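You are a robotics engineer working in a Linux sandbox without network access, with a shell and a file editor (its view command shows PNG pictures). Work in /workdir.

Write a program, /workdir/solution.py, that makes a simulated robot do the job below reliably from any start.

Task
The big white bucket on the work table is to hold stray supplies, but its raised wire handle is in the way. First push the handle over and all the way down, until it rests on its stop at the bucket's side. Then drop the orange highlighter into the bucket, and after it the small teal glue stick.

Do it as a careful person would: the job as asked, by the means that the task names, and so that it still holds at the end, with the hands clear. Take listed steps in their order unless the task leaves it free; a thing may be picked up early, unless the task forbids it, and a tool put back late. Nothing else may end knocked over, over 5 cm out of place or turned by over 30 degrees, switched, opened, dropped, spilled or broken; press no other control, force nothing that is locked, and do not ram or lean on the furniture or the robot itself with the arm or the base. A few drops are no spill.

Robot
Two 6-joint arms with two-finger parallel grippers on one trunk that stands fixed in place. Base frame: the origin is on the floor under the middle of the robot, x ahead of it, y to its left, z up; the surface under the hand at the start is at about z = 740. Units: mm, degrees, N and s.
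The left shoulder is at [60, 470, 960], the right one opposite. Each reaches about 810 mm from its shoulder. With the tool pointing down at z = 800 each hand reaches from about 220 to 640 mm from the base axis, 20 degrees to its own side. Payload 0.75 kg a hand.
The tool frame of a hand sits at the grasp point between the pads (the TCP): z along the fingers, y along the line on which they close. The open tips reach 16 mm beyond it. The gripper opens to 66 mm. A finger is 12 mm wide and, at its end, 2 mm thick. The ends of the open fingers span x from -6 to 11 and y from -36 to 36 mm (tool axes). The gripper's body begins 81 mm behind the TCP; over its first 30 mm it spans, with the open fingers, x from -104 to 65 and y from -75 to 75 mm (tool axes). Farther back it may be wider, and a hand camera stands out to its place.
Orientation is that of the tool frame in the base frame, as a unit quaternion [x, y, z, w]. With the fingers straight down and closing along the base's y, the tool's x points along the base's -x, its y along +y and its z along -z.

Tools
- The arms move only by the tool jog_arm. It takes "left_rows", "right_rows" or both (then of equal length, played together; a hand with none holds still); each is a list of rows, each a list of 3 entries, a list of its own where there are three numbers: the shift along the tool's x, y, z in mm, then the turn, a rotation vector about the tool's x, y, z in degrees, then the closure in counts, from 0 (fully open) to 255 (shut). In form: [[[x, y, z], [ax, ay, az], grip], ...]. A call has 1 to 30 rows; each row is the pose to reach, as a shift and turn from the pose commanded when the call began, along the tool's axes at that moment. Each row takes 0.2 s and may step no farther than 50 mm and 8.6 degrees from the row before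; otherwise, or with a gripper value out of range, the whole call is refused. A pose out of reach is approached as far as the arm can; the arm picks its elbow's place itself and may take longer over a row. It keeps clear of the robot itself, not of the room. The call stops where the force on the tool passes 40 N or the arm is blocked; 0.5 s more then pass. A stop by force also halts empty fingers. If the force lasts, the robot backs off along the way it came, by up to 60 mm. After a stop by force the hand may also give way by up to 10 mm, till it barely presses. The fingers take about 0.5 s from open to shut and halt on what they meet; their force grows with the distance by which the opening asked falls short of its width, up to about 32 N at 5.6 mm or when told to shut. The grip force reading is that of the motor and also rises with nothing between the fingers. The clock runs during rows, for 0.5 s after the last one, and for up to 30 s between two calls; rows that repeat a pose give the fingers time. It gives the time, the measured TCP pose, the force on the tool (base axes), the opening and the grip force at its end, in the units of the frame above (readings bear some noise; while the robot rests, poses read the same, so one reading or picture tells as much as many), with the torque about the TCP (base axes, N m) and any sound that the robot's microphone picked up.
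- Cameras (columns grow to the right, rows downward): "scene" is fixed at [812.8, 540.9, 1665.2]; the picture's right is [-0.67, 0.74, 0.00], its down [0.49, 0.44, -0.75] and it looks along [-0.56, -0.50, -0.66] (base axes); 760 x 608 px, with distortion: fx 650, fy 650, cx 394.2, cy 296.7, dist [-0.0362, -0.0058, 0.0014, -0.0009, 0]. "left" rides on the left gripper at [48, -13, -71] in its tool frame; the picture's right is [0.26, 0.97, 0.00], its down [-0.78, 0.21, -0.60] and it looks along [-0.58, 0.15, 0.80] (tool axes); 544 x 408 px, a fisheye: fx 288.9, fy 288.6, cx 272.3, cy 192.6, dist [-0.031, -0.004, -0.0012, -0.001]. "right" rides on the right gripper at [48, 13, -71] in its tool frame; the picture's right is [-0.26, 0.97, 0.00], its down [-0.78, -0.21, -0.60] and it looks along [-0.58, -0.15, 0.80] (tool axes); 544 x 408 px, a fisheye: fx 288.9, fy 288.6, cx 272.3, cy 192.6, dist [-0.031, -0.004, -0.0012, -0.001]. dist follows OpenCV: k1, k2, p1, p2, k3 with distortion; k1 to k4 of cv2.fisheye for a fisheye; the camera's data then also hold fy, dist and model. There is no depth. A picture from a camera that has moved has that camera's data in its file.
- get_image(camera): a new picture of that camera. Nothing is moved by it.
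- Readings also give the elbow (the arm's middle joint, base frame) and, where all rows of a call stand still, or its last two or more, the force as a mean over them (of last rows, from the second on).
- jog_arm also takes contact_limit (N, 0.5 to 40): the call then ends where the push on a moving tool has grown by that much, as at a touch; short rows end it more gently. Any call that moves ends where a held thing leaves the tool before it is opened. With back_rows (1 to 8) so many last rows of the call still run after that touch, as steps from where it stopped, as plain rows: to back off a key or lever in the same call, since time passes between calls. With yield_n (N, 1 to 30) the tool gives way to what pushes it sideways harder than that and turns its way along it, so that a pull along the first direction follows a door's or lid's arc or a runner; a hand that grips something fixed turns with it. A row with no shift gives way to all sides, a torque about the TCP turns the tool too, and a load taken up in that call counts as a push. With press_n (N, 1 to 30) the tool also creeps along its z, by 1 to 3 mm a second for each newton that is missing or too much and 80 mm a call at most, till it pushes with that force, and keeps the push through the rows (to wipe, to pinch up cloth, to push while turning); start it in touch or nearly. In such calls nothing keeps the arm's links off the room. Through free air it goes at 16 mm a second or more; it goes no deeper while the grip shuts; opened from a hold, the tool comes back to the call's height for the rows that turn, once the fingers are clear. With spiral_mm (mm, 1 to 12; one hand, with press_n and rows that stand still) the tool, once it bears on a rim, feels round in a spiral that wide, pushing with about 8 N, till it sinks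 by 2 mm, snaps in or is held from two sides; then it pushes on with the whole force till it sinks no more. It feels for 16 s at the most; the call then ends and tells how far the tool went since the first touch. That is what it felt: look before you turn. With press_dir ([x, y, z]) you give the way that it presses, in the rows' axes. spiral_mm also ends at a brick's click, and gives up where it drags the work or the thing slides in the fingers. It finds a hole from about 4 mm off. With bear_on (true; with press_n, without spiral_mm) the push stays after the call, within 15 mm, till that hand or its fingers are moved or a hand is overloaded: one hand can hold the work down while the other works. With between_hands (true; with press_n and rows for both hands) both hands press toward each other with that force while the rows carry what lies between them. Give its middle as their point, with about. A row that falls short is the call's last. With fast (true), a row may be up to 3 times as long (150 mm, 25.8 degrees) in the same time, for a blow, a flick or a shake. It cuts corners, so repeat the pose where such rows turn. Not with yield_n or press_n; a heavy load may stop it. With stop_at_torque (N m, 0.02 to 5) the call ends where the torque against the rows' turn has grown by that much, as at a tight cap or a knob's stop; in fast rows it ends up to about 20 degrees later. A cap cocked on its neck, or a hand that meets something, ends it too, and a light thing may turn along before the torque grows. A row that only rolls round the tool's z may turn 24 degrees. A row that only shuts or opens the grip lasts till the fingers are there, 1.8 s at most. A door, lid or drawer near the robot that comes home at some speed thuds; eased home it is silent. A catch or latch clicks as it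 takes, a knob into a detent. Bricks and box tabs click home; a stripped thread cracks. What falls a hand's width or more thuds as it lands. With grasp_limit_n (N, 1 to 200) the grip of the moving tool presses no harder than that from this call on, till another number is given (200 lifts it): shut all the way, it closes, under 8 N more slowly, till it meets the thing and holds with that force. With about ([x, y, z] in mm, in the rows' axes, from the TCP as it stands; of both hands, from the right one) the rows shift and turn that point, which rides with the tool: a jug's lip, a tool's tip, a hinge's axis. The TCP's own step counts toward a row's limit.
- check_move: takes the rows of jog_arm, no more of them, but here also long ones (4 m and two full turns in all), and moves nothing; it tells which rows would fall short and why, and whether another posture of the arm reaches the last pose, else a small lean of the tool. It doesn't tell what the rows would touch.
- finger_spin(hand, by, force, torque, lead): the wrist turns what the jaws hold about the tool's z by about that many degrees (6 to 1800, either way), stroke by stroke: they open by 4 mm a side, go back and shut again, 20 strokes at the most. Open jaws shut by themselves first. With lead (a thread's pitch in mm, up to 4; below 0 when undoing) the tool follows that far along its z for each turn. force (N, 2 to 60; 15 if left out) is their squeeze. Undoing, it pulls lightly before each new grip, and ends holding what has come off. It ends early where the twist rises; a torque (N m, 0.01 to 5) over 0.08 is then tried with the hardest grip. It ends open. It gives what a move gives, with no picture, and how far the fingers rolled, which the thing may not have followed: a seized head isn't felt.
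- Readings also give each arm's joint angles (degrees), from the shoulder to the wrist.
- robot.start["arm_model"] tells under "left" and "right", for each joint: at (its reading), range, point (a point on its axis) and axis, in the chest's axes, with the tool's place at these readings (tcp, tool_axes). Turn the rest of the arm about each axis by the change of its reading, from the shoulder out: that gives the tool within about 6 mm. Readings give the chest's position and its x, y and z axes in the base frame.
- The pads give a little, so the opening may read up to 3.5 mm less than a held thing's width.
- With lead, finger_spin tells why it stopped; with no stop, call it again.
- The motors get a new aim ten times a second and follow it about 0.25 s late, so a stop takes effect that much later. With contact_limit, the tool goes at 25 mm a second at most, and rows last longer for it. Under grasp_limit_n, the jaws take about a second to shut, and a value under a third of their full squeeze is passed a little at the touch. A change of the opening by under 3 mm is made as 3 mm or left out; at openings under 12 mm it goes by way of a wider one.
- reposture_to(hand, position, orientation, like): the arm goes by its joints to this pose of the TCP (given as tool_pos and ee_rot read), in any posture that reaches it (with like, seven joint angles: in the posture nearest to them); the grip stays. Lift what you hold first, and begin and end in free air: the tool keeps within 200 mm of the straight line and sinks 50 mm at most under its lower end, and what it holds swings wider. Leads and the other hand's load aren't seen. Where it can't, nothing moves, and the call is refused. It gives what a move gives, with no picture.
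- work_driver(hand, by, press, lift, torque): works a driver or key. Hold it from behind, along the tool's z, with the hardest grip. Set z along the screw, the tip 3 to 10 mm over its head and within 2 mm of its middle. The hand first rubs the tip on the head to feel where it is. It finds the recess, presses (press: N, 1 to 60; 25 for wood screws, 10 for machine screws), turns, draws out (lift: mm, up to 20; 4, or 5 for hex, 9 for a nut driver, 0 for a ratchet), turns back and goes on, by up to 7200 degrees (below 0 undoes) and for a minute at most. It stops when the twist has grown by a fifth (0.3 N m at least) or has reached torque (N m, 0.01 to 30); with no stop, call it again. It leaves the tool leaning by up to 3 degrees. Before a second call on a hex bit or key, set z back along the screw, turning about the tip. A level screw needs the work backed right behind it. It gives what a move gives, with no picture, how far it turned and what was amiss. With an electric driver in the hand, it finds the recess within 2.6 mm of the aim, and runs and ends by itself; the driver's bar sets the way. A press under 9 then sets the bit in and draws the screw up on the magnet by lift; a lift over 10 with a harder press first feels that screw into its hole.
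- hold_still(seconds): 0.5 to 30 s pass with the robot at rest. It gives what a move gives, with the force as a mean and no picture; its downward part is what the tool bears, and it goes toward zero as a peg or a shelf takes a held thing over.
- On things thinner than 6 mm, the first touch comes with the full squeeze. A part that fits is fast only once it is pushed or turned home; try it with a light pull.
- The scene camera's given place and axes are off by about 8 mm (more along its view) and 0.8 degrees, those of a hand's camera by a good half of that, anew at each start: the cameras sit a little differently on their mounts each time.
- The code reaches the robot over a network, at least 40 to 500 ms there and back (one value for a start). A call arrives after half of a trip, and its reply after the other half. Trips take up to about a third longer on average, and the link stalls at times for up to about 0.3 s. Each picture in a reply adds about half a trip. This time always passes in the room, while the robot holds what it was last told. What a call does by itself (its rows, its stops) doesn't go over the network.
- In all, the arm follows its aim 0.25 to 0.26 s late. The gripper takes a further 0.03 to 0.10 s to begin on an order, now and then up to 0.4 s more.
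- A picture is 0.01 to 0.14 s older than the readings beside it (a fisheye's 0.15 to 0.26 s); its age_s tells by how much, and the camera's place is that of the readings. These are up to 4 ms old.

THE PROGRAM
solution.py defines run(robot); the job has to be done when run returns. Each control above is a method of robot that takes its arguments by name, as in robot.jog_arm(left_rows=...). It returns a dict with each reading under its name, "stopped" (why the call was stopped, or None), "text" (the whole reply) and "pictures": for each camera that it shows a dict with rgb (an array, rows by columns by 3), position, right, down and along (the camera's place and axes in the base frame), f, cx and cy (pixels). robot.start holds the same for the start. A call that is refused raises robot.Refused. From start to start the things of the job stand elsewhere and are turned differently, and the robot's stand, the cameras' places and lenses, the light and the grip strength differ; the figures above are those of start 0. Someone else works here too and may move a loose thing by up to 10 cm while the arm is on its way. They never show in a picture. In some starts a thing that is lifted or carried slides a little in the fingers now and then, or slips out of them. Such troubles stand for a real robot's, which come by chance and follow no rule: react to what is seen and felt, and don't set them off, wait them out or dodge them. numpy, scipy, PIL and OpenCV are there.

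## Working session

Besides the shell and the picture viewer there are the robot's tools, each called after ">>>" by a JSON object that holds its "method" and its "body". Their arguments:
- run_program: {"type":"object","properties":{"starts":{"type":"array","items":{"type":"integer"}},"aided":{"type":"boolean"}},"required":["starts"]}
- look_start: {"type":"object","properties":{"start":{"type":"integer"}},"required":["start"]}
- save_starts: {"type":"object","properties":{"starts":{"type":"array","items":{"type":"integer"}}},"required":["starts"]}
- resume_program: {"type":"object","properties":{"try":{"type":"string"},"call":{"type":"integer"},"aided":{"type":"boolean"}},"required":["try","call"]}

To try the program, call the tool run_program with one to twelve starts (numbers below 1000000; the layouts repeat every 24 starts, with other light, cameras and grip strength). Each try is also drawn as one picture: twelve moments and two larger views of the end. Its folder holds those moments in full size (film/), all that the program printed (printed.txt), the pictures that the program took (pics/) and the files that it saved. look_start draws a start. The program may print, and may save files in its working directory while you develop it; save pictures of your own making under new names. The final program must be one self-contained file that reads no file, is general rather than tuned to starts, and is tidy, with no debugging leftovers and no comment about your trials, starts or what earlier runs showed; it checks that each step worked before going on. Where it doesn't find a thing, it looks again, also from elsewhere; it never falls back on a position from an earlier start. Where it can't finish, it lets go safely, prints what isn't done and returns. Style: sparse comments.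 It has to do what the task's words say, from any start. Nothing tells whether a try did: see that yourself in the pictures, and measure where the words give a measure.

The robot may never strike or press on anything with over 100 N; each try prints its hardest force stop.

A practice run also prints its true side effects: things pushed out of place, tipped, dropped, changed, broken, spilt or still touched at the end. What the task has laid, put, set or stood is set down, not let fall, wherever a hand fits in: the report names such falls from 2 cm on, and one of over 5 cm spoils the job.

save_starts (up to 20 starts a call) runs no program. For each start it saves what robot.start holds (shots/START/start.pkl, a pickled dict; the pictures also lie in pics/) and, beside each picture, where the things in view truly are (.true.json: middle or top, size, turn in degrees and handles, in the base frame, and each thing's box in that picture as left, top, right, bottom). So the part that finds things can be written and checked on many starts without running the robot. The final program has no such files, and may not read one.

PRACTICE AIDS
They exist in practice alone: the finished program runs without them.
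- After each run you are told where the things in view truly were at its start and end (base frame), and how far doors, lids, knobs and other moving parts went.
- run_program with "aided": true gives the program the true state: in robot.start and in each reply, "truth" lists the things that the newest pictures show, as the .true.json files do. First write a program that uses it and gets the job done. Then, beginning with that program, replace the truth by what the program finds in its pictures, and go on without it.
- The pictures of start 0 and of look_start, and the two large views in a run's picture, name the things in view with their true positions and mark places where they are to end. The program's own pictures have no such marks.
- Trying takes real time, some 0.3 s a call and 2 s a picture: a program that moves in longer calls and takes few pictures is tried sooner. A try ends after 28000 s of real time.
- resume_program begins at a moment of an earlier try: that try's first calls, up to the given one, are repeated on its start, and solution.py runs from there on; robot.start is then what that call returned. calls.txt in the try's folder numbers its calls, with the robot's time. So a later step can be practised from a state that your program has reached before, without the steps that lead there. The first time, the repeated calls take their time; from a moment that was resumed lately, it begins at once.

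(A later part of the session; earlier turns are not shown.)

View /workdir/tmp/m.png

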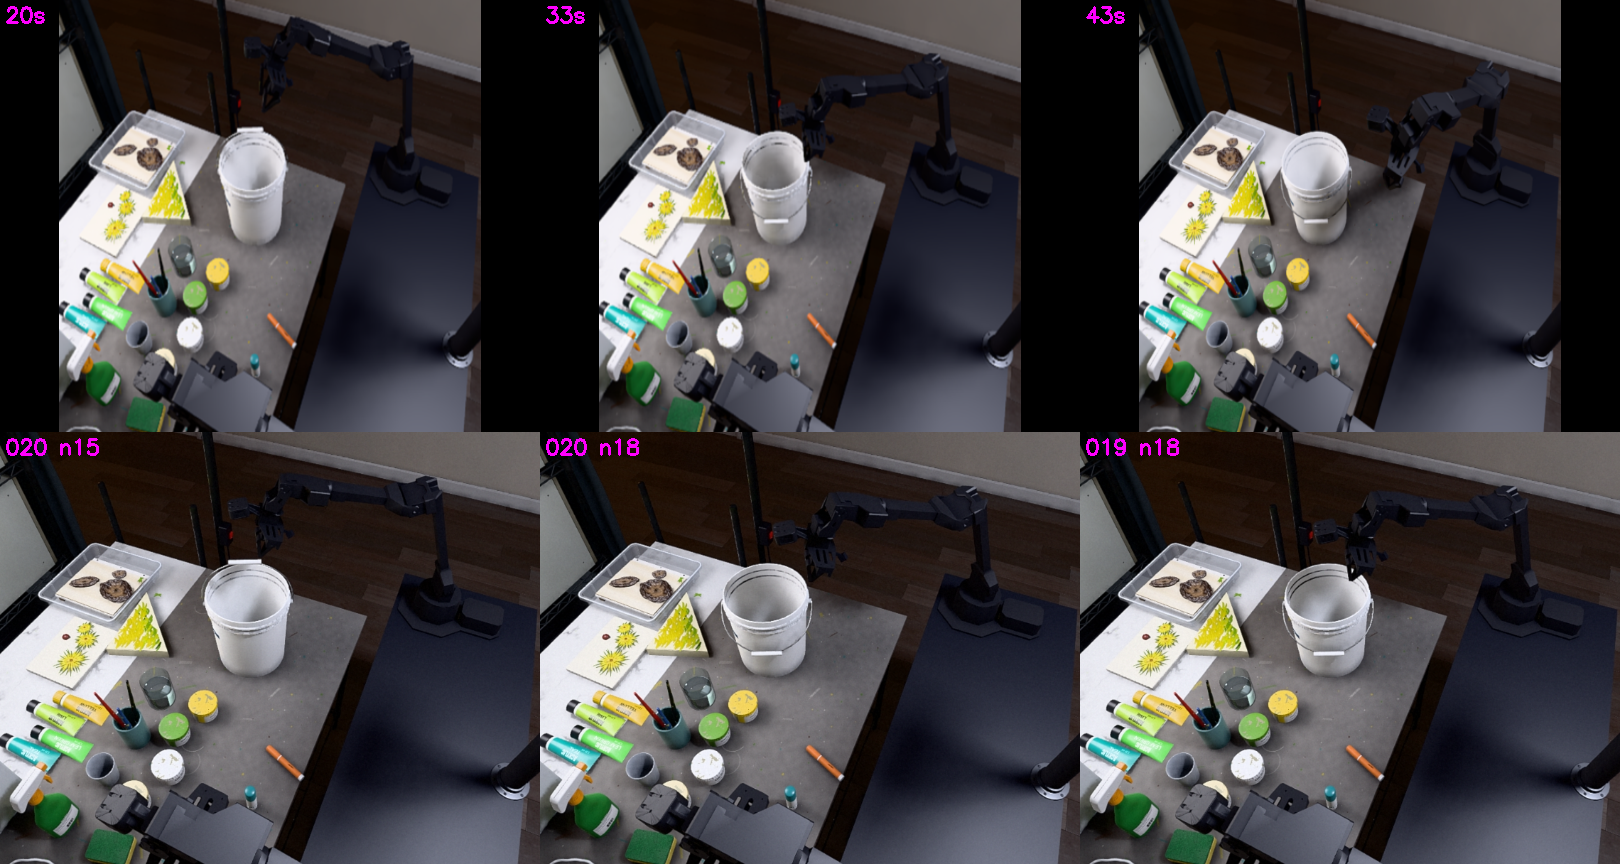

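```bash
cd /workdir && ls && cat build.sh && wc -l src/*.py dev.py && cat dev.py && cat src/a_head.py src/b_view.py
```

```text
build.sh
dev.py
lib0.py
pics
runs
shots
solution.py
src
src_v1
start0
tmp
cd /workdir; cat src/[a-z]_*.py dev.py > tmp/sol.py; cp tmp/sol.py solution.py
   98 src/a_head.py
  102 src/b_view.py
  167 src/c_bucket.py
  166 src/d_things.py
  297 src/e_arm.py
  564 src/f_job.py
   47 dev.py
 1441 total


# ======== dev
import pickle, traceback, time as _time
np.set_printoptions(precision=1, suppress=True, linewidth=250)
_LOG = []; _REC = []; _ST = {'clock': 0, 'n': 0, 'truth': {}}
def note(*a):
    _LOG.append(f"[{_ST['n']} {_ST['clock']:.0f}s] " + ' '.join(
        (f'{x.centre} ax {bearing(x.axis):.0f} {"S" if x.standing else "L"} m{x.match:.2f}' + _err(x)) if isinstance(x, Thing)
        else str(np.round(x, 2).tolist()) if isinstance(x, (np.ndarray, float)) or (isinstance(x, tuple) and x and not isinstance(x[0], str)) else str(x) for x in a))
def _err(t):
    o = _ST['truth'].get('highlighter' if t.kind is HIGHLIGHTER else 'glue stick')
    return f" err {t.centre - o['centre']}" if o else ''
def _rel(kind):
    o, b = _ST['truth'].get('highlighter' if kind is HIGHLIGHTER else 'glue stick'), _ST['truth'].get('gesso bucket')
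    return (np.array(o['centre']) - np.array(b['centre']) * FLAT) if o and b else None
class _Spy:
    def __init__(s, robot):
        s.r = robot; s.Refused = robot.Refused; s.start = robot.start; s.last = robot.start; s.take(robot.start)
    def take(s, r):
        t = r.get('truth') or []
        for o in (t.get('things', []) if isinstance(t, dict) else t): _ST['truth'][o['name']] = o
    def __getattr__(s, name):
        def call(**kw):
            r = getattr(s.r, name)(**kw); _ST['n'] += 1; s.take(r)
            if 'clock' in r: s.last = r; _ST['clock'] = r['clock']
            if r.get('stopped'): note('STOPPED', r['stopped'][:110], *[r[k] for k in r if k.startswith(r['stopped'].split('(')[1][:4]) and k.endswith(('pos', 'force', 'angles'))] if '(' in r['stopped'] else [])
            for line in r['text'].splitlines():
                if not line.startswith(('clock', 'left_', 'right_', 'chest', 'taken', 'stops so far')) and 'joints allow' not in line and line != r.get('stopped'): note('TEXT', line[:200])
            if name == 'get_image':
                c = kw['camera']; pic = dict(r['pictures'][c]); pic['rgb'] = cv2.imencode('.png', pic['rgb'])[1]
                _REC.append(dict(n=_ST['n'], cam=c, pic=pic, truth=dict(_ST['truth']), read={k: v for k, v in s.last.items() if k.startswith(('left_', 'right_'))}))
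            return r
        return call
_run = run
_print = print
def print(*a):
    note('PRINT', *a); _print(*a)
def run(robot):
    t = _time.process_time()
    try:
        _run(_Spy(robot))
    except Exception:
        note(traceback.format_exc()); raise
    finally:
        note('cpu', _time.process_time() - t)
        open('log.txt', 'w').write('\n'.join(_LOG) + '\n'); pickle.dump(_REC, open('rec.pkl', 'wb'))
"""Fold the bucket's handle down, then drop the highlighter and the glue stick into the bucket."""
import copy
import itertools
from dataclasses import dataclass
from functools import lru_cache

import cv2
import numpy as np
from scipy.ndimage import map_coordinates, maximum_filter
from scipy.optimize import least_squares
from scipy.spatial.distance import cdist
from scipy.spatial.transform import Rotation

UP = np.array([0.0, 0.0, 1.0])
FLAT = np.array([1.0, 1.0, 0.0])
TABLE = 740.0
CLUTTER_TOP = TABLE + 58

RIM_Z, RIM_R, INNER_R, FOOT_R = TABLE + 258, 111.5, 106.0, 97.5
RING_Z, PLAIN_Z = (TABLE + 238, TABLE + 217), (TABLE + 227.5, TABLE + 205, TABLE + 195)
MIN_SUPPORT, MIN_MATCH = 0.34, 0.33
PIVOT_Z, WIRE_SPAN, WIRE_RISE = TABLE + 218, 120.5, 140.0
GRIP_RISE, GRIP_HALF, GRIP_R = 143.0, 40.0, 7.5
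UPRIGHT, STOP = 90.0, -30.0
BAND_Z, BAND_ARC = TABLE + 156, (-56.0, 36.0)

TIP, PAD_X, OPEN_WIDTH, SAG = 16.0, 3.5, 66, 18.0
DECK_FRONT, DECK_TOP = 178.0, 845.0
MIDWAY = np.array([320.0, 10.0, TABLE])


@dataclass(frozen=True)
class Kind:
    name: str
    length: float
    radius: float
    coloured: tuple
    seam: float
    hue: tuple
    saturation: float
    brightness: float
    can_stand: bool


HIGHLIGHTER = Kind('orange highlighter', 122.0, 8.5, (-57.0, 57.0), 2.5, (12, 35), 0.40, 0.8, False)
GLUE_STICK = Kind('teal glue stick', 97.0, 12.3, (12.0, 47.0), 0.0, (165, 200), 0.38, 0.25, True)


class Trouble(Exception):
    """A step went wrong in a way that a new attempt may mend."""


def unit(v):
    v = np.asarray(v, float)
    return v / (np.linalg.norm(v, axis=-1, keepdims=True) + 1e-12)


def norm(v):
    return np.linalg.norm(v, axis=-1)


def heading(degrees):
    a = np.radians(degrees)
    return np.stack([np.cos(a), np.sin(a), np.zeros_like(a)], -1)


def bearing(v):
    return np.degrees(np.arctan2(v[..., 1], v[..., 0]))


def turn(axis, degrees):
    return cv2.Rodrigues(unit(axis) * np.radians(degrees))[0]


def at_height(p, z):
    return np.array([p[0], p[1], z], float)


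def block(xs, ys, zs):
    return np.array(list(itertools.product(xs, ys, zs)), float)


def finger_shape(width, side):
    """Points on one finger in the tool frame."""
    rings = []
    for z in np.linspace(TIP, -81, 10):
        half, thick = np.interp(-z, (-TIP, 38), (7, 25)), np.interp(-z, (-TIP, 38), (3, 24))
        rings.append(block((PAD_X - half, PAD_X + half), (side * width / 2, side * (width / 2 + thick)), (z,)))
    return np.vstack(rings)


def finger_edges(width, side):
    """The outer edge, the end and the inner edge of one finger, as the hand camera sees them."""
    edges = (np.linspace((13.2, 10.3, -6), (8.4, 2, TIP), 12)[:-1], np.linspace((8.4, 0, TIP), (-0.7, 0, TIP), 6)[1:-1],
             np.linspace((-0.7, 0, TIP), (-12.2, 0, -35), 14)[1:])
    return [(edge + (0, width / 2, 0)) * (1, side, 1) for edge in edges]


# ---------------------------------------------------------------- cameras

class View:
    """A picture and its camera. A hand camera's tilt is uncertain, about the hand's TCP."""

    def __init__(self, picture):
        self.rgb = np.asarray(picture['rgb'])
        self.position = np.array(picture['position'], float)
        u, _, vt = np.linalg.svd(np.column_stack([picture['right'], picture['down'], picture['along']]))
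        self.axes = u @ vt
        self.f = picture['f']
        self.matrix = np.array([[self.f, 0, picture['cx']], [0, picture.get('fy', self.f), picture['cy']], [0, 0, 1]])
        self.dist = np.array(picture.get('dist', [0] * 5), float)
        self.fisheye = picture.get('model') == 'fisheye'
        self.pivot, self.doubt = self.position, 0.1
        smooth = cv2.GaussianBlur(self.rgb.astype(np.float32), (0, 0), 0.7)
        self.hue, self.saturation, self.value = cv2.split(cv2.cvtColor(smooth / 255, cv2.COLOR_RGB2HSV))
        self.white = np.log(smooth.min(2) + 10)
        self.creases = np.clip(cv2.morphologyEx(self.white, cv2.MORPH_BLACKHAT, np.ones((7, 7), np.uint8)) / 0.08 - 0.3, 0, 1)
        grey = self.value[(self.saturation < 0.3) & (self.value > 0.25)]
        self.tone = np.percentile(grey, 35) if grey.size else 0.4

    def finger_match(self, pose, width, shifts):
        """How well the picture shows the fingers' edges, for each shift of the camera on its mount."""
        shade = np.log(self.value + 0.03)
        steps = []
        for side in (1, -1):
            for edge in finger_edges(width, side):
                pixels = self.project(pose.apply(edge - shifts[:, None]))
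                out = -2.5 * side * normals(pixels)
                steps.append(np.nan_to_num(self.sample(shade, pixels + out) - self.sample(shade, pixels - out)))
        steps = np.tanh(np.hstack(steps) / 0.7)
        return np.maximum(steps, -0.3 * steps).mean(1)

    def ride_on(self, pose, width, shift):
        """Put the camera in its true place on the hand, and blank the fingers and the lens's rim."""
        self.position = self.position + pose.axes @ shift
        self.pivot, self.doubt = pose.p, 3.0
        rows, columns = np.indices(self.white.shape)
        self.white[np.hypot(columns - self.matrix[0, 2], rows - self.matrix[1, 2]) > 0.9 * self.f] = np.nan
        for side in (1, -1):
            finger = pose.apply(finger_shape(width, side))
            for i in range(0, len(finger) - 4, 4):
                self.white[self.covered_by(finger[i:i + 8], 6)] = np.nan
        return self

    def covered_by(self, points, margin=0):
        mask = np.zeros(self.rgb.shape[:2], np.uint8)
        hull = cv2.convexHull(np.round(self.project(points) * 16).astype(np.int32))
        cv2.fillConvexPoly(mask, hull, 255, cv2.LINE_AA, 4)
        if margin:
            cv2.polylines(mask, [hull], True, 255, 2 * margin, shift=4)
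        return mask > 240

    def tilted(self, degrees, lift=0.0):
        spin = cv2.Rodrigues(np.radians(np.asarray(degrees, float)))[0]
        view = copy.copy(self)
        view.axes = spin @ self.axes
        view.position = self.pivot + spin @ (self.position - self.pivot) + UP * lift
        return view

    def project(self, points):
        x, y, z = np.moveaxis((np.asarray(points, float) - self.position) @ self.axes, -1, 0)
        k = self.dist
        if self.fisheye:
            r = np.hypot(x, y) + 1e-9
            t = np.minimum(np.arctan2(r, z), 1.45)
            gain = t * np.polyval([k[3], k[2], k[1], k[0], 1], t * t) / r
            u, v = x * gain, y * gain
        else:
            x, y = (np.clip(c / np.maximum(z, 1.0), -1.2, 1.2) for c in (x, y))
            r = x * x + y * y
            gain = np.polyval([k[4], k[1], k[0], 1], r)
            u = x * gain + 2 * k[2] * x * y + k[3] * (r + 2 * x * x)
            v = y * gain + k[2] * (r + 2 * y * y) + 2 * k[3] * x * y
        return np.stack([u, v], -1) * np.diag(self.matrix)[:2] + self.matrix[:2, 2]

    def rays(self, pixels):
        pixels = np.asarray(pixels, float).reshape(-1, 1, 2)
        if self.fisheye:
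            flat = cv2.fisheye.undistortPoints(pixels, self.matrix, self.dist[:4])
        else:
            flat = cv2.undistortPoints(pixels, self.matrix, self.dist)
        return unit(np.insert(flat.reshape(-1, 2), 2, 1.0, axis=1) @ self.axes.T)

    def on_level(self, pixels, z):
        rays = self.rays(pixels)
        return self.position + rays * (z - self.position[2]) / np.minimum(rays[:, 2:], -0.02)

    def scale(self, points):
        """Pixels to the millimetre at these points."""
        return self.f / norm(points - self.position)

    def sample(self, image, pixels):
        return map_coordinates(image, [pixels[..., 1], pixels[..., 0]], order=1, cval=np.nan)


def normals(pixels):
    along = unit(np.gradient(pixels, axis=-2))
    return np.stack([along[..., 1], -along[..., 0]], -1)
```

```bash
cd /workdir && cat src/c_bucket.py src/d_things.py
```

```text
# ---------------------------------------------------------------- the bucket in a picture

def wall_radius(z):
    return FOOT_R + (z - TABLE) * 0.048


def outline(view, centres):
    """Points on the silhouette of buckets standing at centres, their pixels and outward normals."""
    centres = np.asarray(centres, float)[..., None, :] * FLAT
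    to_camera = (view.position - centres) * FLAT
    facing = bearing(to_camera)
    edge = np.degrees(np.arccos(np.minimum(wall_radius(view.position[2]) / (norm(to_camera) + 1e-6), 1)))
    heights = np.linspace(TABLE + 15, PIVOT_Z - 20, 10)[:, None]
    parts = [
        centres + RIM_R * heading(facing + edge + np.linspace(0, 1, 24) * (360 - 2 * edge)) + UP * RIM_Z,
        centres + wall_radius(heights[::-1]) * heading(facing - edge) + UP * heights[::-1],
        centres + (FOOT_R - 1) * heading(facing + np.linspace(-0.9, 0.9, 12) * (edge + 0.1)) + UP * (TABLE + 8),
        centres + wall_radius(heights) * heading(facing + edge) + UP * heights,
    ]
    pixels = [view.project(part) for part in parts]
    out = np.concatenate([normals(p) for p in pixels], -2)
    points, pixels = np.concatenate(parts, -2), np.concatenate(pixels, -2)
    middle = view.project(centres + UP * (PIVOT_Z - 30))
    out *= np.sign(np.sum(out * (pixels - middle), -1, keepdims=True))
    shown = (np.arange(points.shape[-2]) < 24) | (edge > 25)
    return points, pixels, out * shown[..., None]


def far_wall(view, centres, heights):
    """Arcs on the inside of the wall opposite the camera."""
    centres = np.asarray(centres, float)[..., None, None, :] * FLAT
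    around = heading(bearing(centres - view.position) + np.linspace(-55, 55, 14))
    return centres + INNER_R * around + UP * np.array(heights)[:, None, None]


def landmarks(view, centre):
    """The silhouette and the two dark rings: points, pixels, normals, and which are on a ring."""
    edge = outline(view, centre)
    rings = far_wall(view, centre, RING_Z)
    rings = rings, view.project(rings), normals(view.project(rings))
    points, pixels, across = (np.vstack([a, *b]) for a, b in zip(edge, rings))
    return points, pixels, across, np.arange(len(points)) >= len(edge[0])


def step_down(view, pixels, offset):
    return np.nan_to_num(view.sample(view.white, pixels - offset) - view.sample(view.white, pixels + offset))


def groove(view, pixels, offset):
    flanks = np.minimum(view.sample(view.white, pixels - offset), view.sample(view.white, pixels + offset))
    return np.nan_to_num(flanks - view.sample(view.white, pixels))


@dataclass
class BucketSight:
    view: View
    centre: np.ndarray
    support: float


def refine_bucket(view, centre, tilt):
    def model(x):
        return view.tilted([x[2], x[3], 0], x[4]), at_height(x, 0)

    x = np.array([centre[0], centre[1], tilt[0], tilt[1], 0], float)
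    for reach in (9, 7, 5, 4):
        points, pixels, across, on_ring = landmarks(*model(x))
        scale = view.scale(points)
        shifts = np.linspace(-reach, reach, 25)[:, None]
        found = pixels + (shifts * scale)[..., None] * across
        marks = np.where(on_ring, 2 * groove(view, found, 3.5 * across), step_down(view, found, 1.5 * across))
        best = np.argmax(np.minimum(marks, 1.5) - 0.004 * np.abs(shifts), 0), np.arange(len(points))
        found, weight = found[best], np.clip(marks[best] / 0.12, 0, 1)

        def misfit(x):
            gaps = np.sum((landmarks(*model(x))[1] - found) * across, -1) / scale
            return np.r_[gaps * weight / 1.5, x[2:4] / view.doubt, x[4] / 5]

        fit = least_squares(misfit, x, loss='soft_l1', x_scale=[5, 5, 1, 1, 5], max_nfev=6)
        x = fit.x
    view, centre = model(x)
    close = np.abs(fit.fun[:-3]) < 1.2 * weight
    blemish = np.nan_to_num(view.sample(view.creases, view.project(far_wall(view, centre, PLAIN_Z)))).mean()
    return BucketSight(view, centre, float(np.mean(close * weight) * (1 - blemish)))


def sight_bucket(view, near=None, least=MIN_SUPPORT):
    """The best match of the bucket's white silhouette and rings, or None."""
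    if near is None:
        xs, ys = np.arange(250, 780, 10), np.arange(-560, 400, 10)
    else:
        xs, ys = (c + np.arange(-150, 151, 10) for c in near[:2])
    grid = np.stack(np.meshgrid(xs, ys, [0.0], indexing='ij'), -1)[:, :, 0]
    hinge = unit(np.cross(UP, grid.mean((0, 1)) - view.position))
    tilts = np.outer(np.arange(-6, 7, 2) if view.doubt > 1 else [0], hinge)
    creases = cv2.dilate(view.creases, np.ones((5, 5), np.uint8))
    scores = []
    for tilt in tilts:
        guess = view.tilted(tilt)
        points, pixels, out = outline(guess, grid)
        edges = np.clip(step_down(guess, pixels, 6 * guess.scale(points)[..., None] * out) / 0.25, -0.3, 1)
        rings, plain = (np.nan_to_num(guess.sample(creases, guess.project(far_wall(guess, grid, z)))).mean((-1, -2))
                        for z in (RING_Z, PLAIN_Z))
        scores.append(edges.mean(-1) + 0.6 * (rings - plain))
    scores = np.array(scores)
    peaks = np.argwhere(scores == maximum_filter(scores, (3, 5, 5)))
    peaks = peaks[np.argsort(-scores[tuple(peaks.T)])[:5]]
    best = max((refine_bucket(view, grid[i, j], tilts[k]) for k, i, j in peaks), key=lambda sight: sight.support)
    return best if best.support > least else None


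def rising(yaw, angle):
    """From the handle's hinge toward its grip. The label is at yaw; the handle folds to its left."""
    return heading(yaw + 90) * np.cos(np.radians(angle)) + UP * np.sin(np.radians(angle))


def handle_shape(centre, yaw, angle):
    """Points along the two wire legs and the grip."""
    axis, rise = heading(yaw), rising(yaw, angle)
    t = np.radians(np.linspace(14, 70, 16))[:, None]
    radius = WIRE_SPAN + (WIRE_RISE - WIRE_SPAN) * np.sin(t) ** 1.2
    legs = [radius * (side * np.cos(t) * axis + np.sin(t) * rise) for side in (1, -1)]
    grip = GRIP_RISE * rise + np.linspace(-0.9, 0.9, 16)[:, None] * GRIP_HALF * axis
    return at_height(centre, PIVOT_Z) + np.array(legs + [grip])


def behind_bucket(eye, centre, points):
    ahead = points[..., None, :] + unit(eye - points)[..., None, :] * np.arange(10, 300, 12)[:, None]
    return np.any((ahead[..., 2] < RIM_Z) & (norm((ahead - centre) * FLAT) < wall_radius(ahead[..., 2]) + 2), -1)


def handle_match(sight, yaws, angles):
    """For each yaw and angle: the handle's points that the picture confirms, and those that it could."""
    view = sight.view
    points = np.array([handle_shape(sight.centre, yaw, angle) for yaw, angle in np.broadcast(yaws, angles)])
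    pixels = view.project(points)
    across = normals(pixels)
    scale = view.scale(points)[..., None]
    is_grip = np.array([False, False, True])[:, None]
    flank = across * np.where(is_grip[..., None], (GRIP_R + 2) * scale + 1, 2 * scale + 1.3)
    found = []
    for shift in (-3, -1.5, 0, 1.5, 3):
        middle = pixels + shift * scale * across
        here = view.sample(view.white, middle)
        left, right = (here - view.sample(view.white, middle + side * flank) for side in (1, -1))
        line = np.maximum(np.minimum(left, right), np.minimum(-left, -right))
        bar = np.minimum(left, right) * 0.6 + np.maximum(left, right) * 0.15
        found.append(np.clip(np.nan_to_num(np.where(is_grip, bar, line)) / 0.1, 0, 1))
    seen = np.isfinite(view.sample(view.white, pixels)) & ~behind_bucket(view.position, sight.centre, points)
    return (np.array(found) * seen).sum(-1).max(0).sum(-1), seen.sum((-1, -2))


def label_votes(sight, yaw):
    """Places on the wall that show the label's dark band at this yaw, less those that are bare."""
    view = sight.view
    around = heading(yaw + np.linspace(*BAND_ARC, 24))
    heights = BAND_Z + np.arange(-18, 19, 2.0)[:, None, None]
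    points = sight.centre + wall_radius(heights) * around + UP * heights
    wall = view.sample(view.white, view.project(points))
    brim = sight.centre + heading(np.arange(0, 360, 6.0)) * (RIM_R - 3) + UP * (RIM_Z - 4)
    brightness = np.median(np.nan_to_num(view.sample(view.white, view.project(brim))))
    above, below = wall[-4:].max(0), wall[:4].max(0)
    clear = (np.sum(unit(view.position - points[9]) * around, -1) > 0.2) & (np.minimum(above, below) > brightness - 1.2)
    depth = np.minimum(above, below) - wall[4:-4].min(0)
    return int(2 * np.sum(clear & (depth > 0.35)) - np.sum(clear & (depth < 0.12)))


# ---------------------------------------------------------------- the small things in a picture

@dataclass
class Thing:
    kind: Kind
    centre: np.ndarray
    axis: np.ndarray
    match: float = 0.0

    @property
    def standing(self):
        return self.axis[2] > 0.5

    @property
    def top(self):
        return TABLE + (self.kind.length if self.standing else 2 * self.kind.radius)

    @property
    def gape(self):
        """How far the fingers open to go round it."""
        return round(2 * self.kind.radius + (34 if self.standing else 28))

    def spine(self):
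        reach = self.kind.length / 2 - self.kind.radius
        return self.centre + np.linspace(-reach, reach, 7)[:, None] * self.axis

    def in_hand(self):
        """In the tool frame of a hand that has taken it from straight above."""
        return Thing(self.kind, np.zeros(3), UP if self.standing else heading(0))

    def placed(self, pose):
        return Thing(self.kind, pose.apply(self.centre), pose.axes @ self.axis)

    def coloured_part(self):
        across = unit(np.cross(self.axis, (1, 0, 0) if self.standing else UP))
        ring = heading(np.arange(0, 360, 30.0))[:, :2] @ [across, np.cross(self.axis, across)] * self.kind.radius
        return np.vstack([self.centre + t * self.axis + ring for t in np.linspace(*self.kind.coloured, 4)])


def colour_mask(view, kind):
    needed = kind.saturation * np.interp(view.value, (0.8, 0.97), (1, 0.6))
    return (view.hue > kind.hue[0]) & (view.hue < kind.hue[1]) & (view.saturation > needed) & (view.value > 0.1)


def colour_blobs(view, kind):
    """Convex patches of the thing's colour, each with the share of it that has the colour."""
    mask = (colour_mask(view, kind) & (view.value > kind.brightness * view.tone) & np.isfinite(view.white)).astype(np.uint8)
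    mask = cv2.morphologyEx(mask, cv2.MORPH_OPEN, np.ones((3, 3), np.uint8))
    gap = 2 * int(kind.seam * view.f / max(view.position[2] - TABLE, 100) + 0.99) + 1
    count, labels, stats, _ = cv2.connectedComponentsWithStats(cv2.dilate(mask, np.ones((gap, gap), np.uint8)))
    for i in 1 + np.argsort(-stats[1:, cv2.CC_STAT_AREA])[:20]:
        patch = (labels == i) & (mask > 0)
        if patch.sum() >= 25:
            hull = cv2.fillConvexPoly(np.zeros_like(mask), cv2.convexHull(cv2.findNonZero(patch.astype(np.uint8))), 1)
            yield hull > 0, patch.sum() / hull.sum()


def pixels_of(mask):
    return np.argwhere(mask)[:, ::-1].astype(float)


def overlap(view, thing, blob):
    model = view.covered_by(thing.coloured_part())
    shown = model & np.isfinite(view.white)
    return (model & blob).sum() / max((shown | blob).sum(), 0.6 * model.sum())


def fit_highlighter(view, blob, expected):
    kind = HIGHLIGHTER
    points = view.on_level(pixels_of(blob), TABLE + kind.radius)
    middle = points.mean(0)
    axis = unit(np.linalg.eigh(np.cov(points.T))[1][:, -1] * FLAT)
    low, high = np.percentile((points - middle) @ axis, (0.5, 99.5))
    if not 45 < high - low < 150:
        return None
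    shift = (low + high) / 2
    slack = max(np.ptp(kind.coloured) - (high - low), 0) / 2
    cut_off = np.isnan(view.sample(view.white, view.project(middle + np.outer((low - 8, high + 8), axis))))
    if cut_off[0] != cut_off[1]:
        shift += slack if cut_off[1] else -slack
    elif expected is not None:
        shift += np.clip((expected - middle) @ axis - shift, -slack, slack)
    thing = Thing(kind, middle + shift * axis, axis)
    flanks = view.project(thing.spine() + np.cross(axis, UP) * np.array([[[20.0]], [[-20.0]]]))
    plain = np.mean(~(view.sample(view.saturation, flanks) > 0.7 * np.median(view.saturation[blob])))
    thing.match = overlap(view, thing, blob) * min(plain / 0.6, 1)
    return thing


def fit_glue_stick(view, blob, expected):
    """The teal cap gives the place; the white body tells whether it stands or which way it lies."""
    kind = GLUE_STICK
    middle = pixels_of(blob).mean(0)
    cap = np.mean(kind.coloured)

    def posed(axis):
        z = TABLE + (kind.length / 2 + cap if axis[2] else kind.radius)
        return Thing(kind, view.on_level(middle, z)[0] - cap * axis, axis)

    def whiteness(thing):
        body = thing.centre + np.linspace(-42, 4, 8)[:, None] * thing.axis
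        across = unit(np.cross(thing.axis, view.position - thing.centre))
        stripes = view.project(body + np.array([-4, 4, -21, 21])[:, None, None] * across)
        left, right, *flanks = view.sample(view.white, stripes)
        gain = np.fmax(left, right) - np.fmin(*flanks) / 2 - np.fmax(*flanks) / 2
        capped = view.sample(blob.astype(np.float32), stripes[:2]).max(0) > 0.1
        return np.where(capped | np.isnan(gain), 0.5, np.clip(gain / 0.3, 0, 1)).mean()

    things = [posed(UP), max((posed(axis) for axis in heading(np.arange(0, 360, 4.0))), key=whiteness)]
    for thing in things:
        model = view.covered_by(thing.coloured_part())
        if model.any():
            level = (thing.centre + cap * thing.axis)[2]
            thing.centre = thing.centre + np.subtract(*view.on_level([middle, pixels_of(model).mean(0)], level))
            thing.match = overlap(view, thing, blob) * (0.5 + 0.5 * whiteness(thing)) * (1 if thing.standing else 0.85)
    return max(things, key=lambda thing: thing.match)


def sight_things(view, kind, expected=None):
    """Matches of this kind of thing on the table, the best first."""
    fit = fit_highlighter if kind is HIGHLIGHTER else fit_glue_stick
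    found = []
    for blob, filled in colour_blobs(view, kind):
        x, y, _ = view.on_level(pixels_of(blob).mean(0), TABLE + 40)[0]
        thing = fit(view, blob, expected) if 150 < x < 630 and abs(y) < 650 else None
        if thing:
            # Close up, where it is awaited, it may be in the hand's shadow.
            awaited = expected is not None and norm(thing.centre - expected) < 20
            light = 1 if awaited else min(np.median(view.value[blob]) / view.tone / 0.7, 1) ** 1.5
            thing.match *= min(filled / 0.75, 1) * light
            if thing.match > MIN_MATCH * (0.6 if awaited else 1):
                found.append(thing)
    return sorted(found, key=lambda thing: -thing.match)


def table_grid(centre, reach):
    steps = np.arange(-reach, reach + 1, 5.0)
    return np.stack(np.meshgrid(centre[0] + steps, centre[1] + steps, [TABLE], indexing='ij'), -1)[:, :, 0]


def sort_cells(view, cells):
    """Which cells of the table look bare and which look occupied."""
    pixels = view.project(cells)
    saturation, value = view.sample(view.saturation, pixels), view.sample(view.value, pixels)
    grey = np.isfinite(view.sample(view.white, pixels)) & (saturation < 0.3) & (value > 0.15)
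    tone = np.median(value[grey]) if grey.any() else 1.0
    bare = grey & (value > 0.5 * tone) & (value < 1.4 * tone)
    occupied = ~bare & (value > 0.9 * tone)
    speck = np.ones((5, 5), np.uint8)
    return (cv2.morphologyEx(bare.astype(np.uint8), cv2.MORPH_CLOSE, speck) > 0,
            cv2.morphologyEx(occupied.astype(np.uint8), cv2.MORPH_OPEN, speck) > 0)


def shows_inside(view, kind, centre):
    """Whether the bucket's floor shows the thing's colour, or the white end of one that landed on its cap."""
    pixels = pixels_of(colour_mask(view, kind) & np.isfinite(view.white))
    if len(pixels):
        inside = ((norm((view.on_level(pixels, RIM_Z) - centre) * FLAT) < RIM_R - 15)
                  & (norm((view.on_level(pixels, TABLE + 15) - centre) * FLAT) < FOOT_R + 45))
        if inside.sum() / view.scale(at_height(centre, TABLE)) ** 2 > 0.5 * np.ptp(kind.coloured) * kind.radius:
            return True
    spots = block(range(-110, 111, 3), range(-110, 111, 3), [0])
    spots = spots[norm(spots) < 110, None] + at_height(centre, TABLE + kind.length)
    spokes = kind.radius * heading(np.arange(0, 360, 22.5))
    disc, around = (view.sample(view.white, view.project(spots + reach * spokes)) for reach in (0.6, 1.4))
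    return kind.can_stand and np.percentile(np.nan_to_num(disc - around), 15, axis=1).max() > 0.2
```

```bash
cd /workdir && cat src/e_arm.py
```

```text
# ---------------------------------------------------------------- arms

@dataclass
class Pose:
    p: np.ndarray
    axes: np.ndarray

    def apply(self, points):
        return self.p + points @ self.axes.T

    def local(self, points):
        return (points - self.p) @ self.axes

    def moved(self, shift):
        return Pose(self.p + shift, self.axes)

    def line_to(self, other, step):
        spin = cv2.Rodrigues(self.axes.T @ other.axes)[0]
        count = int(max(norm(other.p - self.p) / step, np.degrees(np.linalg.norm(spin)) / 5)) + 1
        return [Pose(self.p + (other.p - self.p) * t, self.axes @ cv2.Rodrigues(spin * t)[0])
                for t in np.linspace(0, 1, count + 1)[1:]]


def tool_axes(yaw, pitch, roll=0.0):
    """Fingers leaning from straight down toward yaw by pitch, the camera behind them unless rolled."""
    return turn(UP, yaw) @ turn((0, 1, 0), 180 - pitch) @ turn(UP, roll)


def read_pose(reply, side):
    return Pose(np.array(reply[side + '_tool_pos'], float), Rotation.from_quat(reply[side + '_ee_rot']).as_matrix())


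class Room:
    """What the arms have to keep clear of."""

    def __init__(self):
        self.bucket = None
        self.handle = None
        self.things = {}
        self.clutter = np.zeros((0, 3))

    def move_bucket(self, shift):
        self.bucket = self.bucket + shift
        if self.handle is not None:
            self.handle = self.handle + shift

    def outward(self, point):
        """The direction away from the bucket, for a point beside it."""
        offset = np.zeros(3) if self.bucket is None else (point - self.bucket) * FLAT
        return unit(offset) * (norm(offset) > RIM_R and point[2] < RIM_Z)

    def hidden(self, eye, points):
        """Which points the bucket or the robot's deck hides from the eye."""
        ray = points - eye
        at_edge = eye[2] + ray[:, 2] * (DECK_FRONT + 10 - eye[0]) / np.maximum(ray[:, 0], 1e-6)
        return behind_bucket(eye, self.bucket, points) | ((eye[0] < DECK_FRONT) & (at_edge < DECK_TOP))

    def beside_clutter(self, points):
        return cdist(points[:, :2], self.clutter[:, :2]).min(1, initial=1000)

    def clearance(self, points, radii, skip=()):
        x, z = points[:, 0], points[:, 2]
        ahead, above = x - DECK_FRONT, z - DECK_TOP
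        deck = np.where((ahead > 0) & (above > 0), np.hypot(ahead, above), np.maximum(ahead, above))
        # The robot's own deck is known exactly, so a small gap from it counts double.
        gaps = [2 * (deck - radii - 4) + radii]
        if self.bucket is not None:
            r = norm((points - self.bucket) * FLAT)
            outer = np.where((z > TABLE + 120) & (z < RIM_Z - 15), GRIP_RISE - 10, RIM_R)
            gaps.append(np.hypot(np.maximum(np.maximum(r - outer, RIM_R - 8 - r), 0), np.maximum(z - RIM_Z, 0)))
        if self.handle is not None and 'handle' not in skip:
            gaps.append(cdist(points, self.handle).min(1) - GRIP_R)
        for kind, thing in self.things.items():
            if kind not in skip:
                gaps.append(cdist(points, thing.spine()).min(1) - kind.radius)
        if z.min() < CLUTTER_TOP + 40:
            gaps.append(np.hypot(self.beside_clutter(points), np.maximum(z - CLUTTER_TOP, 0)) + 10)
        return float((np.min(gaps, 0) - radii).min())


class Arm:
    HOUSING = np.vstack([
        block((-24, 24), np.linspace(-75, 75, 7), (-81, -111)),
        block((-104, -80, -55), (-23, 23), (-82, -105, -130)),
        block((42, 65), (-24, 0, 24), (-63, -88)),
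    ])
    MOUNT_SHIFTS = block(range(-14, 15, 2), range(-12, 13, 2), range(-16, 17, 2))

    def __init__(self, robot, side, room):
        self.robot, self.side, self.room = robot, side, room
        model = robot.start['arm_model'][side]
        shoulder, elbow, wrist = np.array(model['point'])[[1, 3, 5]]
        self.shoulder = shoulder + robot.start['chest position']
        self.upper, self.fore, self.hand = norm(np.array([elbow - shoulder, wrist - elbow, model['tcp'] - wrist]))
        lean = (elbow - shoulder) @ unit((wrist - shoulder) * FLAT), (elbow - shoulder)[2]
        bend = np.degrees(np.arctan2(*lean)) - model['at'][1]
        limits = np.array(model['range'])[[0, 1, 3, 4, 5, 6]] + np.array([0, bend, -bend, 0, 0, 0])[:, None]
        self.low = np.maximum(limits[:, 0] + 4, (-100, -60, 18, -80, 12, -180))
        self.high = np.minimum(limits[:, 1] - 4, (100, 90, 150, 80, 180, 180))
        self.reply = robot.start
        self.aim = self.pose
        self.closure = 0
        self.load = None
        self.first_pose = self.pose
        self.mount_match = -(norm(self.MOUNT_SHIFTS) / 45) ** 2
        self.first_view = self.view(robot.start['pictures'][side])

    @property
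    def pose(self):
        return read_pose(self.reply, self.side)

    @property
    def width(self):
        return self.reply[self.side + '_width']

    def facing(self, point):
        return float(bearing(point - self.shoulder))

    def angles(self, pose):
        """Waist, upper arm from upright, elbow, and the wrist's roll, pitch and roll."""
        wrist = pose.p - self.hand * pose.axes[:, 2] - self.shoulder
        span = norm(wrist)
        elbow = np.arccos(np.clip((span ** 2 - self.upper ** 2 - self.fore ** 2) / (2 * self.upper * self.fore), -1, 1))
        lean = np.arccos(wrist[2] / span) - np.arctan2(self.fore * np.sin(elbow), self.upper + self.fore * np.cos(elbow))
        waist = np.arctan2(wrist[1], wrist[0])
        m = tool_axes(np.degrees(waist), 180 - np.degrees(lean + elbow)).T @ pose.axes
        return np.degrees([waist, lean, elbow, np.arctan2(m[1, 2], m[0, 2]), np.arccos(np.clip(m[2, 2], -1, 1)),
                           np.arctan2(m[2, 1], -m[2, 0])])

    def reaches(self, pose, spare=0.0):
        q = self.angles(pose)
        return bool(np.all((q >= self.low + spare) & (q <= self.high - spare)))

    def links(self, q):
        """Elbow, wrist and tool pose at these angles."""
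        forearm = tool_axes(q[0], 180 - q[1] - q[2])
        elbow = self.shoulder + self.upper * tool_axes(q[0], 180 - q[1])[:, 2]
        wrist = elbow + self.fore * forearm[:, 2]
        axes = forearm @ tool_axes(q[3], 180 - q[4], q[5])
        return elbow, wrist, Pose(wrist + self.hand * axes[:, 2], axes)

    def body(self, pose):
        """Spheres that cover the gripper's housing, the wrist and the forearm."""
        elbow, wrist, _ = self.links(self.angles(pose))
        limb = np.vstack([np.linspace(wrist, pose.apply(-125 * UP), 4), np.linspace(elbow, wrist, 9)])
        return np.vstack([pose.apply(self.HOUSING), limb]), np.repeat((0, 39), (len(self.HOUSING), len(limb)))

    def clearance(self, pose, width=None, skip=()):
        fingers = pose.apply(finger_pair(round(self.width if width is None else width)))
        parts = [self.body(pose), (fingers, np.zeros(len(fingers)))]
        if self.load:
            spine = pose.apply(self.load.spine())
            parts += [(spine - sag * UP, np.full(len(spine), self.load.kind.radius)) for sag in (0, SAG)]
        return self.room.clearance(*(np.concatenate(column) for column in zip(*parts)), skip)

    def strain(self, pose):
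        """How nearly straight the arm is. A straight arm reads its own friction as a large force."""
        return max(45 - self.angles(pose)[2], 0)

    def raised(self, pose, z):
        """The pose at another height, leaning outward as far as the arm needs."""
        hinge = heading(self.facing(pose.p) - 90)
        options = []
        for lean in range(0, 70, 5):
            option = Pose(at_height(pose.p, z), turn(hinge, lean) @ pose.axes)
            if self.reaches(option):
                options.append(option)
                if self.strain(option) < 3:
                    break
        return min(options, key=self.strain, default=None)

    def swing(self, start, goal):
        a, b = self.angles(start), self.angles(goal)
        fine = [self.links(q)[2] for q in np.linspace(a, b, 21)]
        longest = max(norm(one.p - other.p) for one, other in zip(fine, fine[1:]))
        count = int(max(20 * longest / 28, np.abs(b - a).sum() / 9, np.abs(b - a).max() / 5)) + 1
        return [self.links(q)[2] for q in np.linspace(a, b, count + 1)[1:-1]] + [goal]

    def route(self, goal, skip=(), level=0):
        """A way up, across and down that keeps its distance, and crosses at the level or as little above it as it can."""
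        start = self.aim
        hang = (start.p - start.apply(self.load.spine()))[:, 2].max() + self.load.kind.radius if self.load else TIP
        lowest = max(min(start.p[2], goal.p[2]), CLUTTER_TOP + 35 + max(hang, TIP))
        ends = [(end.p, self.clearance(end, skip=skip) - 3) for end in (start, goal)]
        best, best_margin = None, -np.inf
        if start.p[2] > RIM_Z and self.clearance(start) < 60:
            level = max(level, start.p[2] + 25)
        levels = sorted(np.arange(lowest, 1260, 25), key=lambda z: (z < level - 20, abs(z - level)))
        for berth, z in itertools.product((0, 60), levels):
            up, over = (end if end.p[2] >= z - 1 else self.raised(end.moved(berth * self.room.outward(end.p)), z)
                        for end in (start, goal))
            if up is None or over is None:
                continue
            rise = start.line_to(up, 25) if up is not start else []
            fall = over.line_to(goal, 20) if over is not goal else []
            if not all(self.reaches(pose, -3) for pose in rise + fall):
                continue
            path = rise + self.swing(up, over) + fall
            gaps = np.array([self.clearance(pose, skip=skip) for pose in path])
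            wanted = [min(35, *(gap + 0.3 * max(norm(pose.p - p) - 40, 0) for p, gap in ends)) for pose in path]
            margin = (gaps - wanted).min()
            if margin >= 0:
                return path
            if margin > best_margin and gaps.min() >= min(12, *(gap - 3 for _, gap in ends)):
                best, best_margin = path, margin
        if best is None:
            raise Trouble(f'the {self.side} arm has no clear way')
        return best

    def follow(self, path, **options):
        """Play the poses as rows. Returns False if the robot cut the motion short."""
        for i in range(0, len(path), 30):
            part = path[i:i + 30]
            rows = [[self.aim.local(pose.p).tolist(),
                     Rotation.from_matrix(self.aim.axes.T @ pose.axes).as_rotvec(degrees=True).tolist(),
                     self.closure] for pose in part]
            self.reply = self.robot.jog_arm(**{self.side + '_rows': rows}, **options)
            cut_short = self.reply['stopped'] or 'as far as the arm can' in self.reply['text']
            self.aim = self.pose if cut_short else part[-1]
            if self.load and not self.grips(self.load.kind):
                name, self.load = self.load.kind.name, None
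                raise Trouble(f'the {name} slipped out of the fingers')
            if cut_short:
                return False
        return True

    def grips(self, kind):
        return -7 < self.width - 2 * kind.radius < 5

    def travel(self, goal, skip=(), level=0):
        for _ in range(3):
            if self.follow(self.route(goal, skip, level)):
                return
        raise Trouble(f'the {self.side} arm was stopped on its way')

    def back_off(self, shift):
        """Go straight along the shift, as far as the arm reaches."""
        path = self.aim.line_to(self.aim.moved(shift), 15)
        self.follow(list(itertools.takewhile(lambda pose: self.reaches(pose, -2), path)))

    def slide(self, goal, step=12):
        """Go straight to the goal, allowing for how far the soft joints now trail the command."""
        return self.follow(self.aim.line_to(Pose(self.aim.p + goal.p - self.pose.p, goal.axes), step))

    def settle(self, goal, tolerance=3.0):
        """Close in on the goal. The height is let be within a few millimetres, as friction only makes it hunt."""
        for _ in range(4):
            error = goal.p - self.pose.p
            error[2] *= abs(error[2]) > 5
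            blocked = self.aim.p[2] - self.pose.p[2] < -20 and error[2] < 0
            if blocked or norm(error) < tolerance or not self.slide(Pose(self.pose.p + error, goal.axes)):
                break

    def touch_down(self):
        """Creep down until the fingers or their load rest lightly on the table."""
        for count in range(4):
            before = self.pose.p[2]
            if not self.follow([self.aim] * 10, press_n=3, press_dir=(-UP @ self.aim.axes).tolist()):
                break
            self.aim = Pose(at_height(self.aim.p, self.pose.p[2] - 5), self.aim.axes)
            note('sunk', before - self.pose.p[2])
            if count and before - self.pose.p[2] < 4:
                break

    def set_width(self, width):
        closure = int(np.clip(round(255 * (1 - width / OPEN_WIDTH)), 0, 255))
        if closure != self.closure:
            self.closure = closure
            self.follow([self.aim] * 4)

    def sees(self, pose, points):
        """Which points the hand camera would show from that pose, with the fingers open."""
        view = self.first_view
        pixels = view.project(self.first_pose.apply(pose.local(points)))
        spread = pixels[..., None, :] + 12 * heading(np.arange(0, 360, 90.0))[:, :2]
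        return np.isfinite(view.sample(view.white, spread)).all(-1)

    def camera_at(self, pose):
        return pose.apply(self.first_pose.local(self.first_view.position))

    def view(self, picture):
        """Every picture of the open fingers helps to tell where the camera sits on the hand."""
        view = View(picture)
        if self.width > 40:
            self.mount_match += view.finger_match(self.pose, self.width, self.MOUNT_SHIFTS)
        return view.ride_on(self.pose, self.width, self.MOUNT_SHIFTS[self.mount_match.argmax()])

    def look(self):
        self.reply = self.robot.hold_still(seconds=0.5)
        return self.view(self.robot.get_image(camera=self.side)['pictures'][self.side])


@lru_cache(maxsize=None)
def finger_pair(width):
    return np.vstack([finger_shape(width, 1), finger_shape(width, -1)])
```

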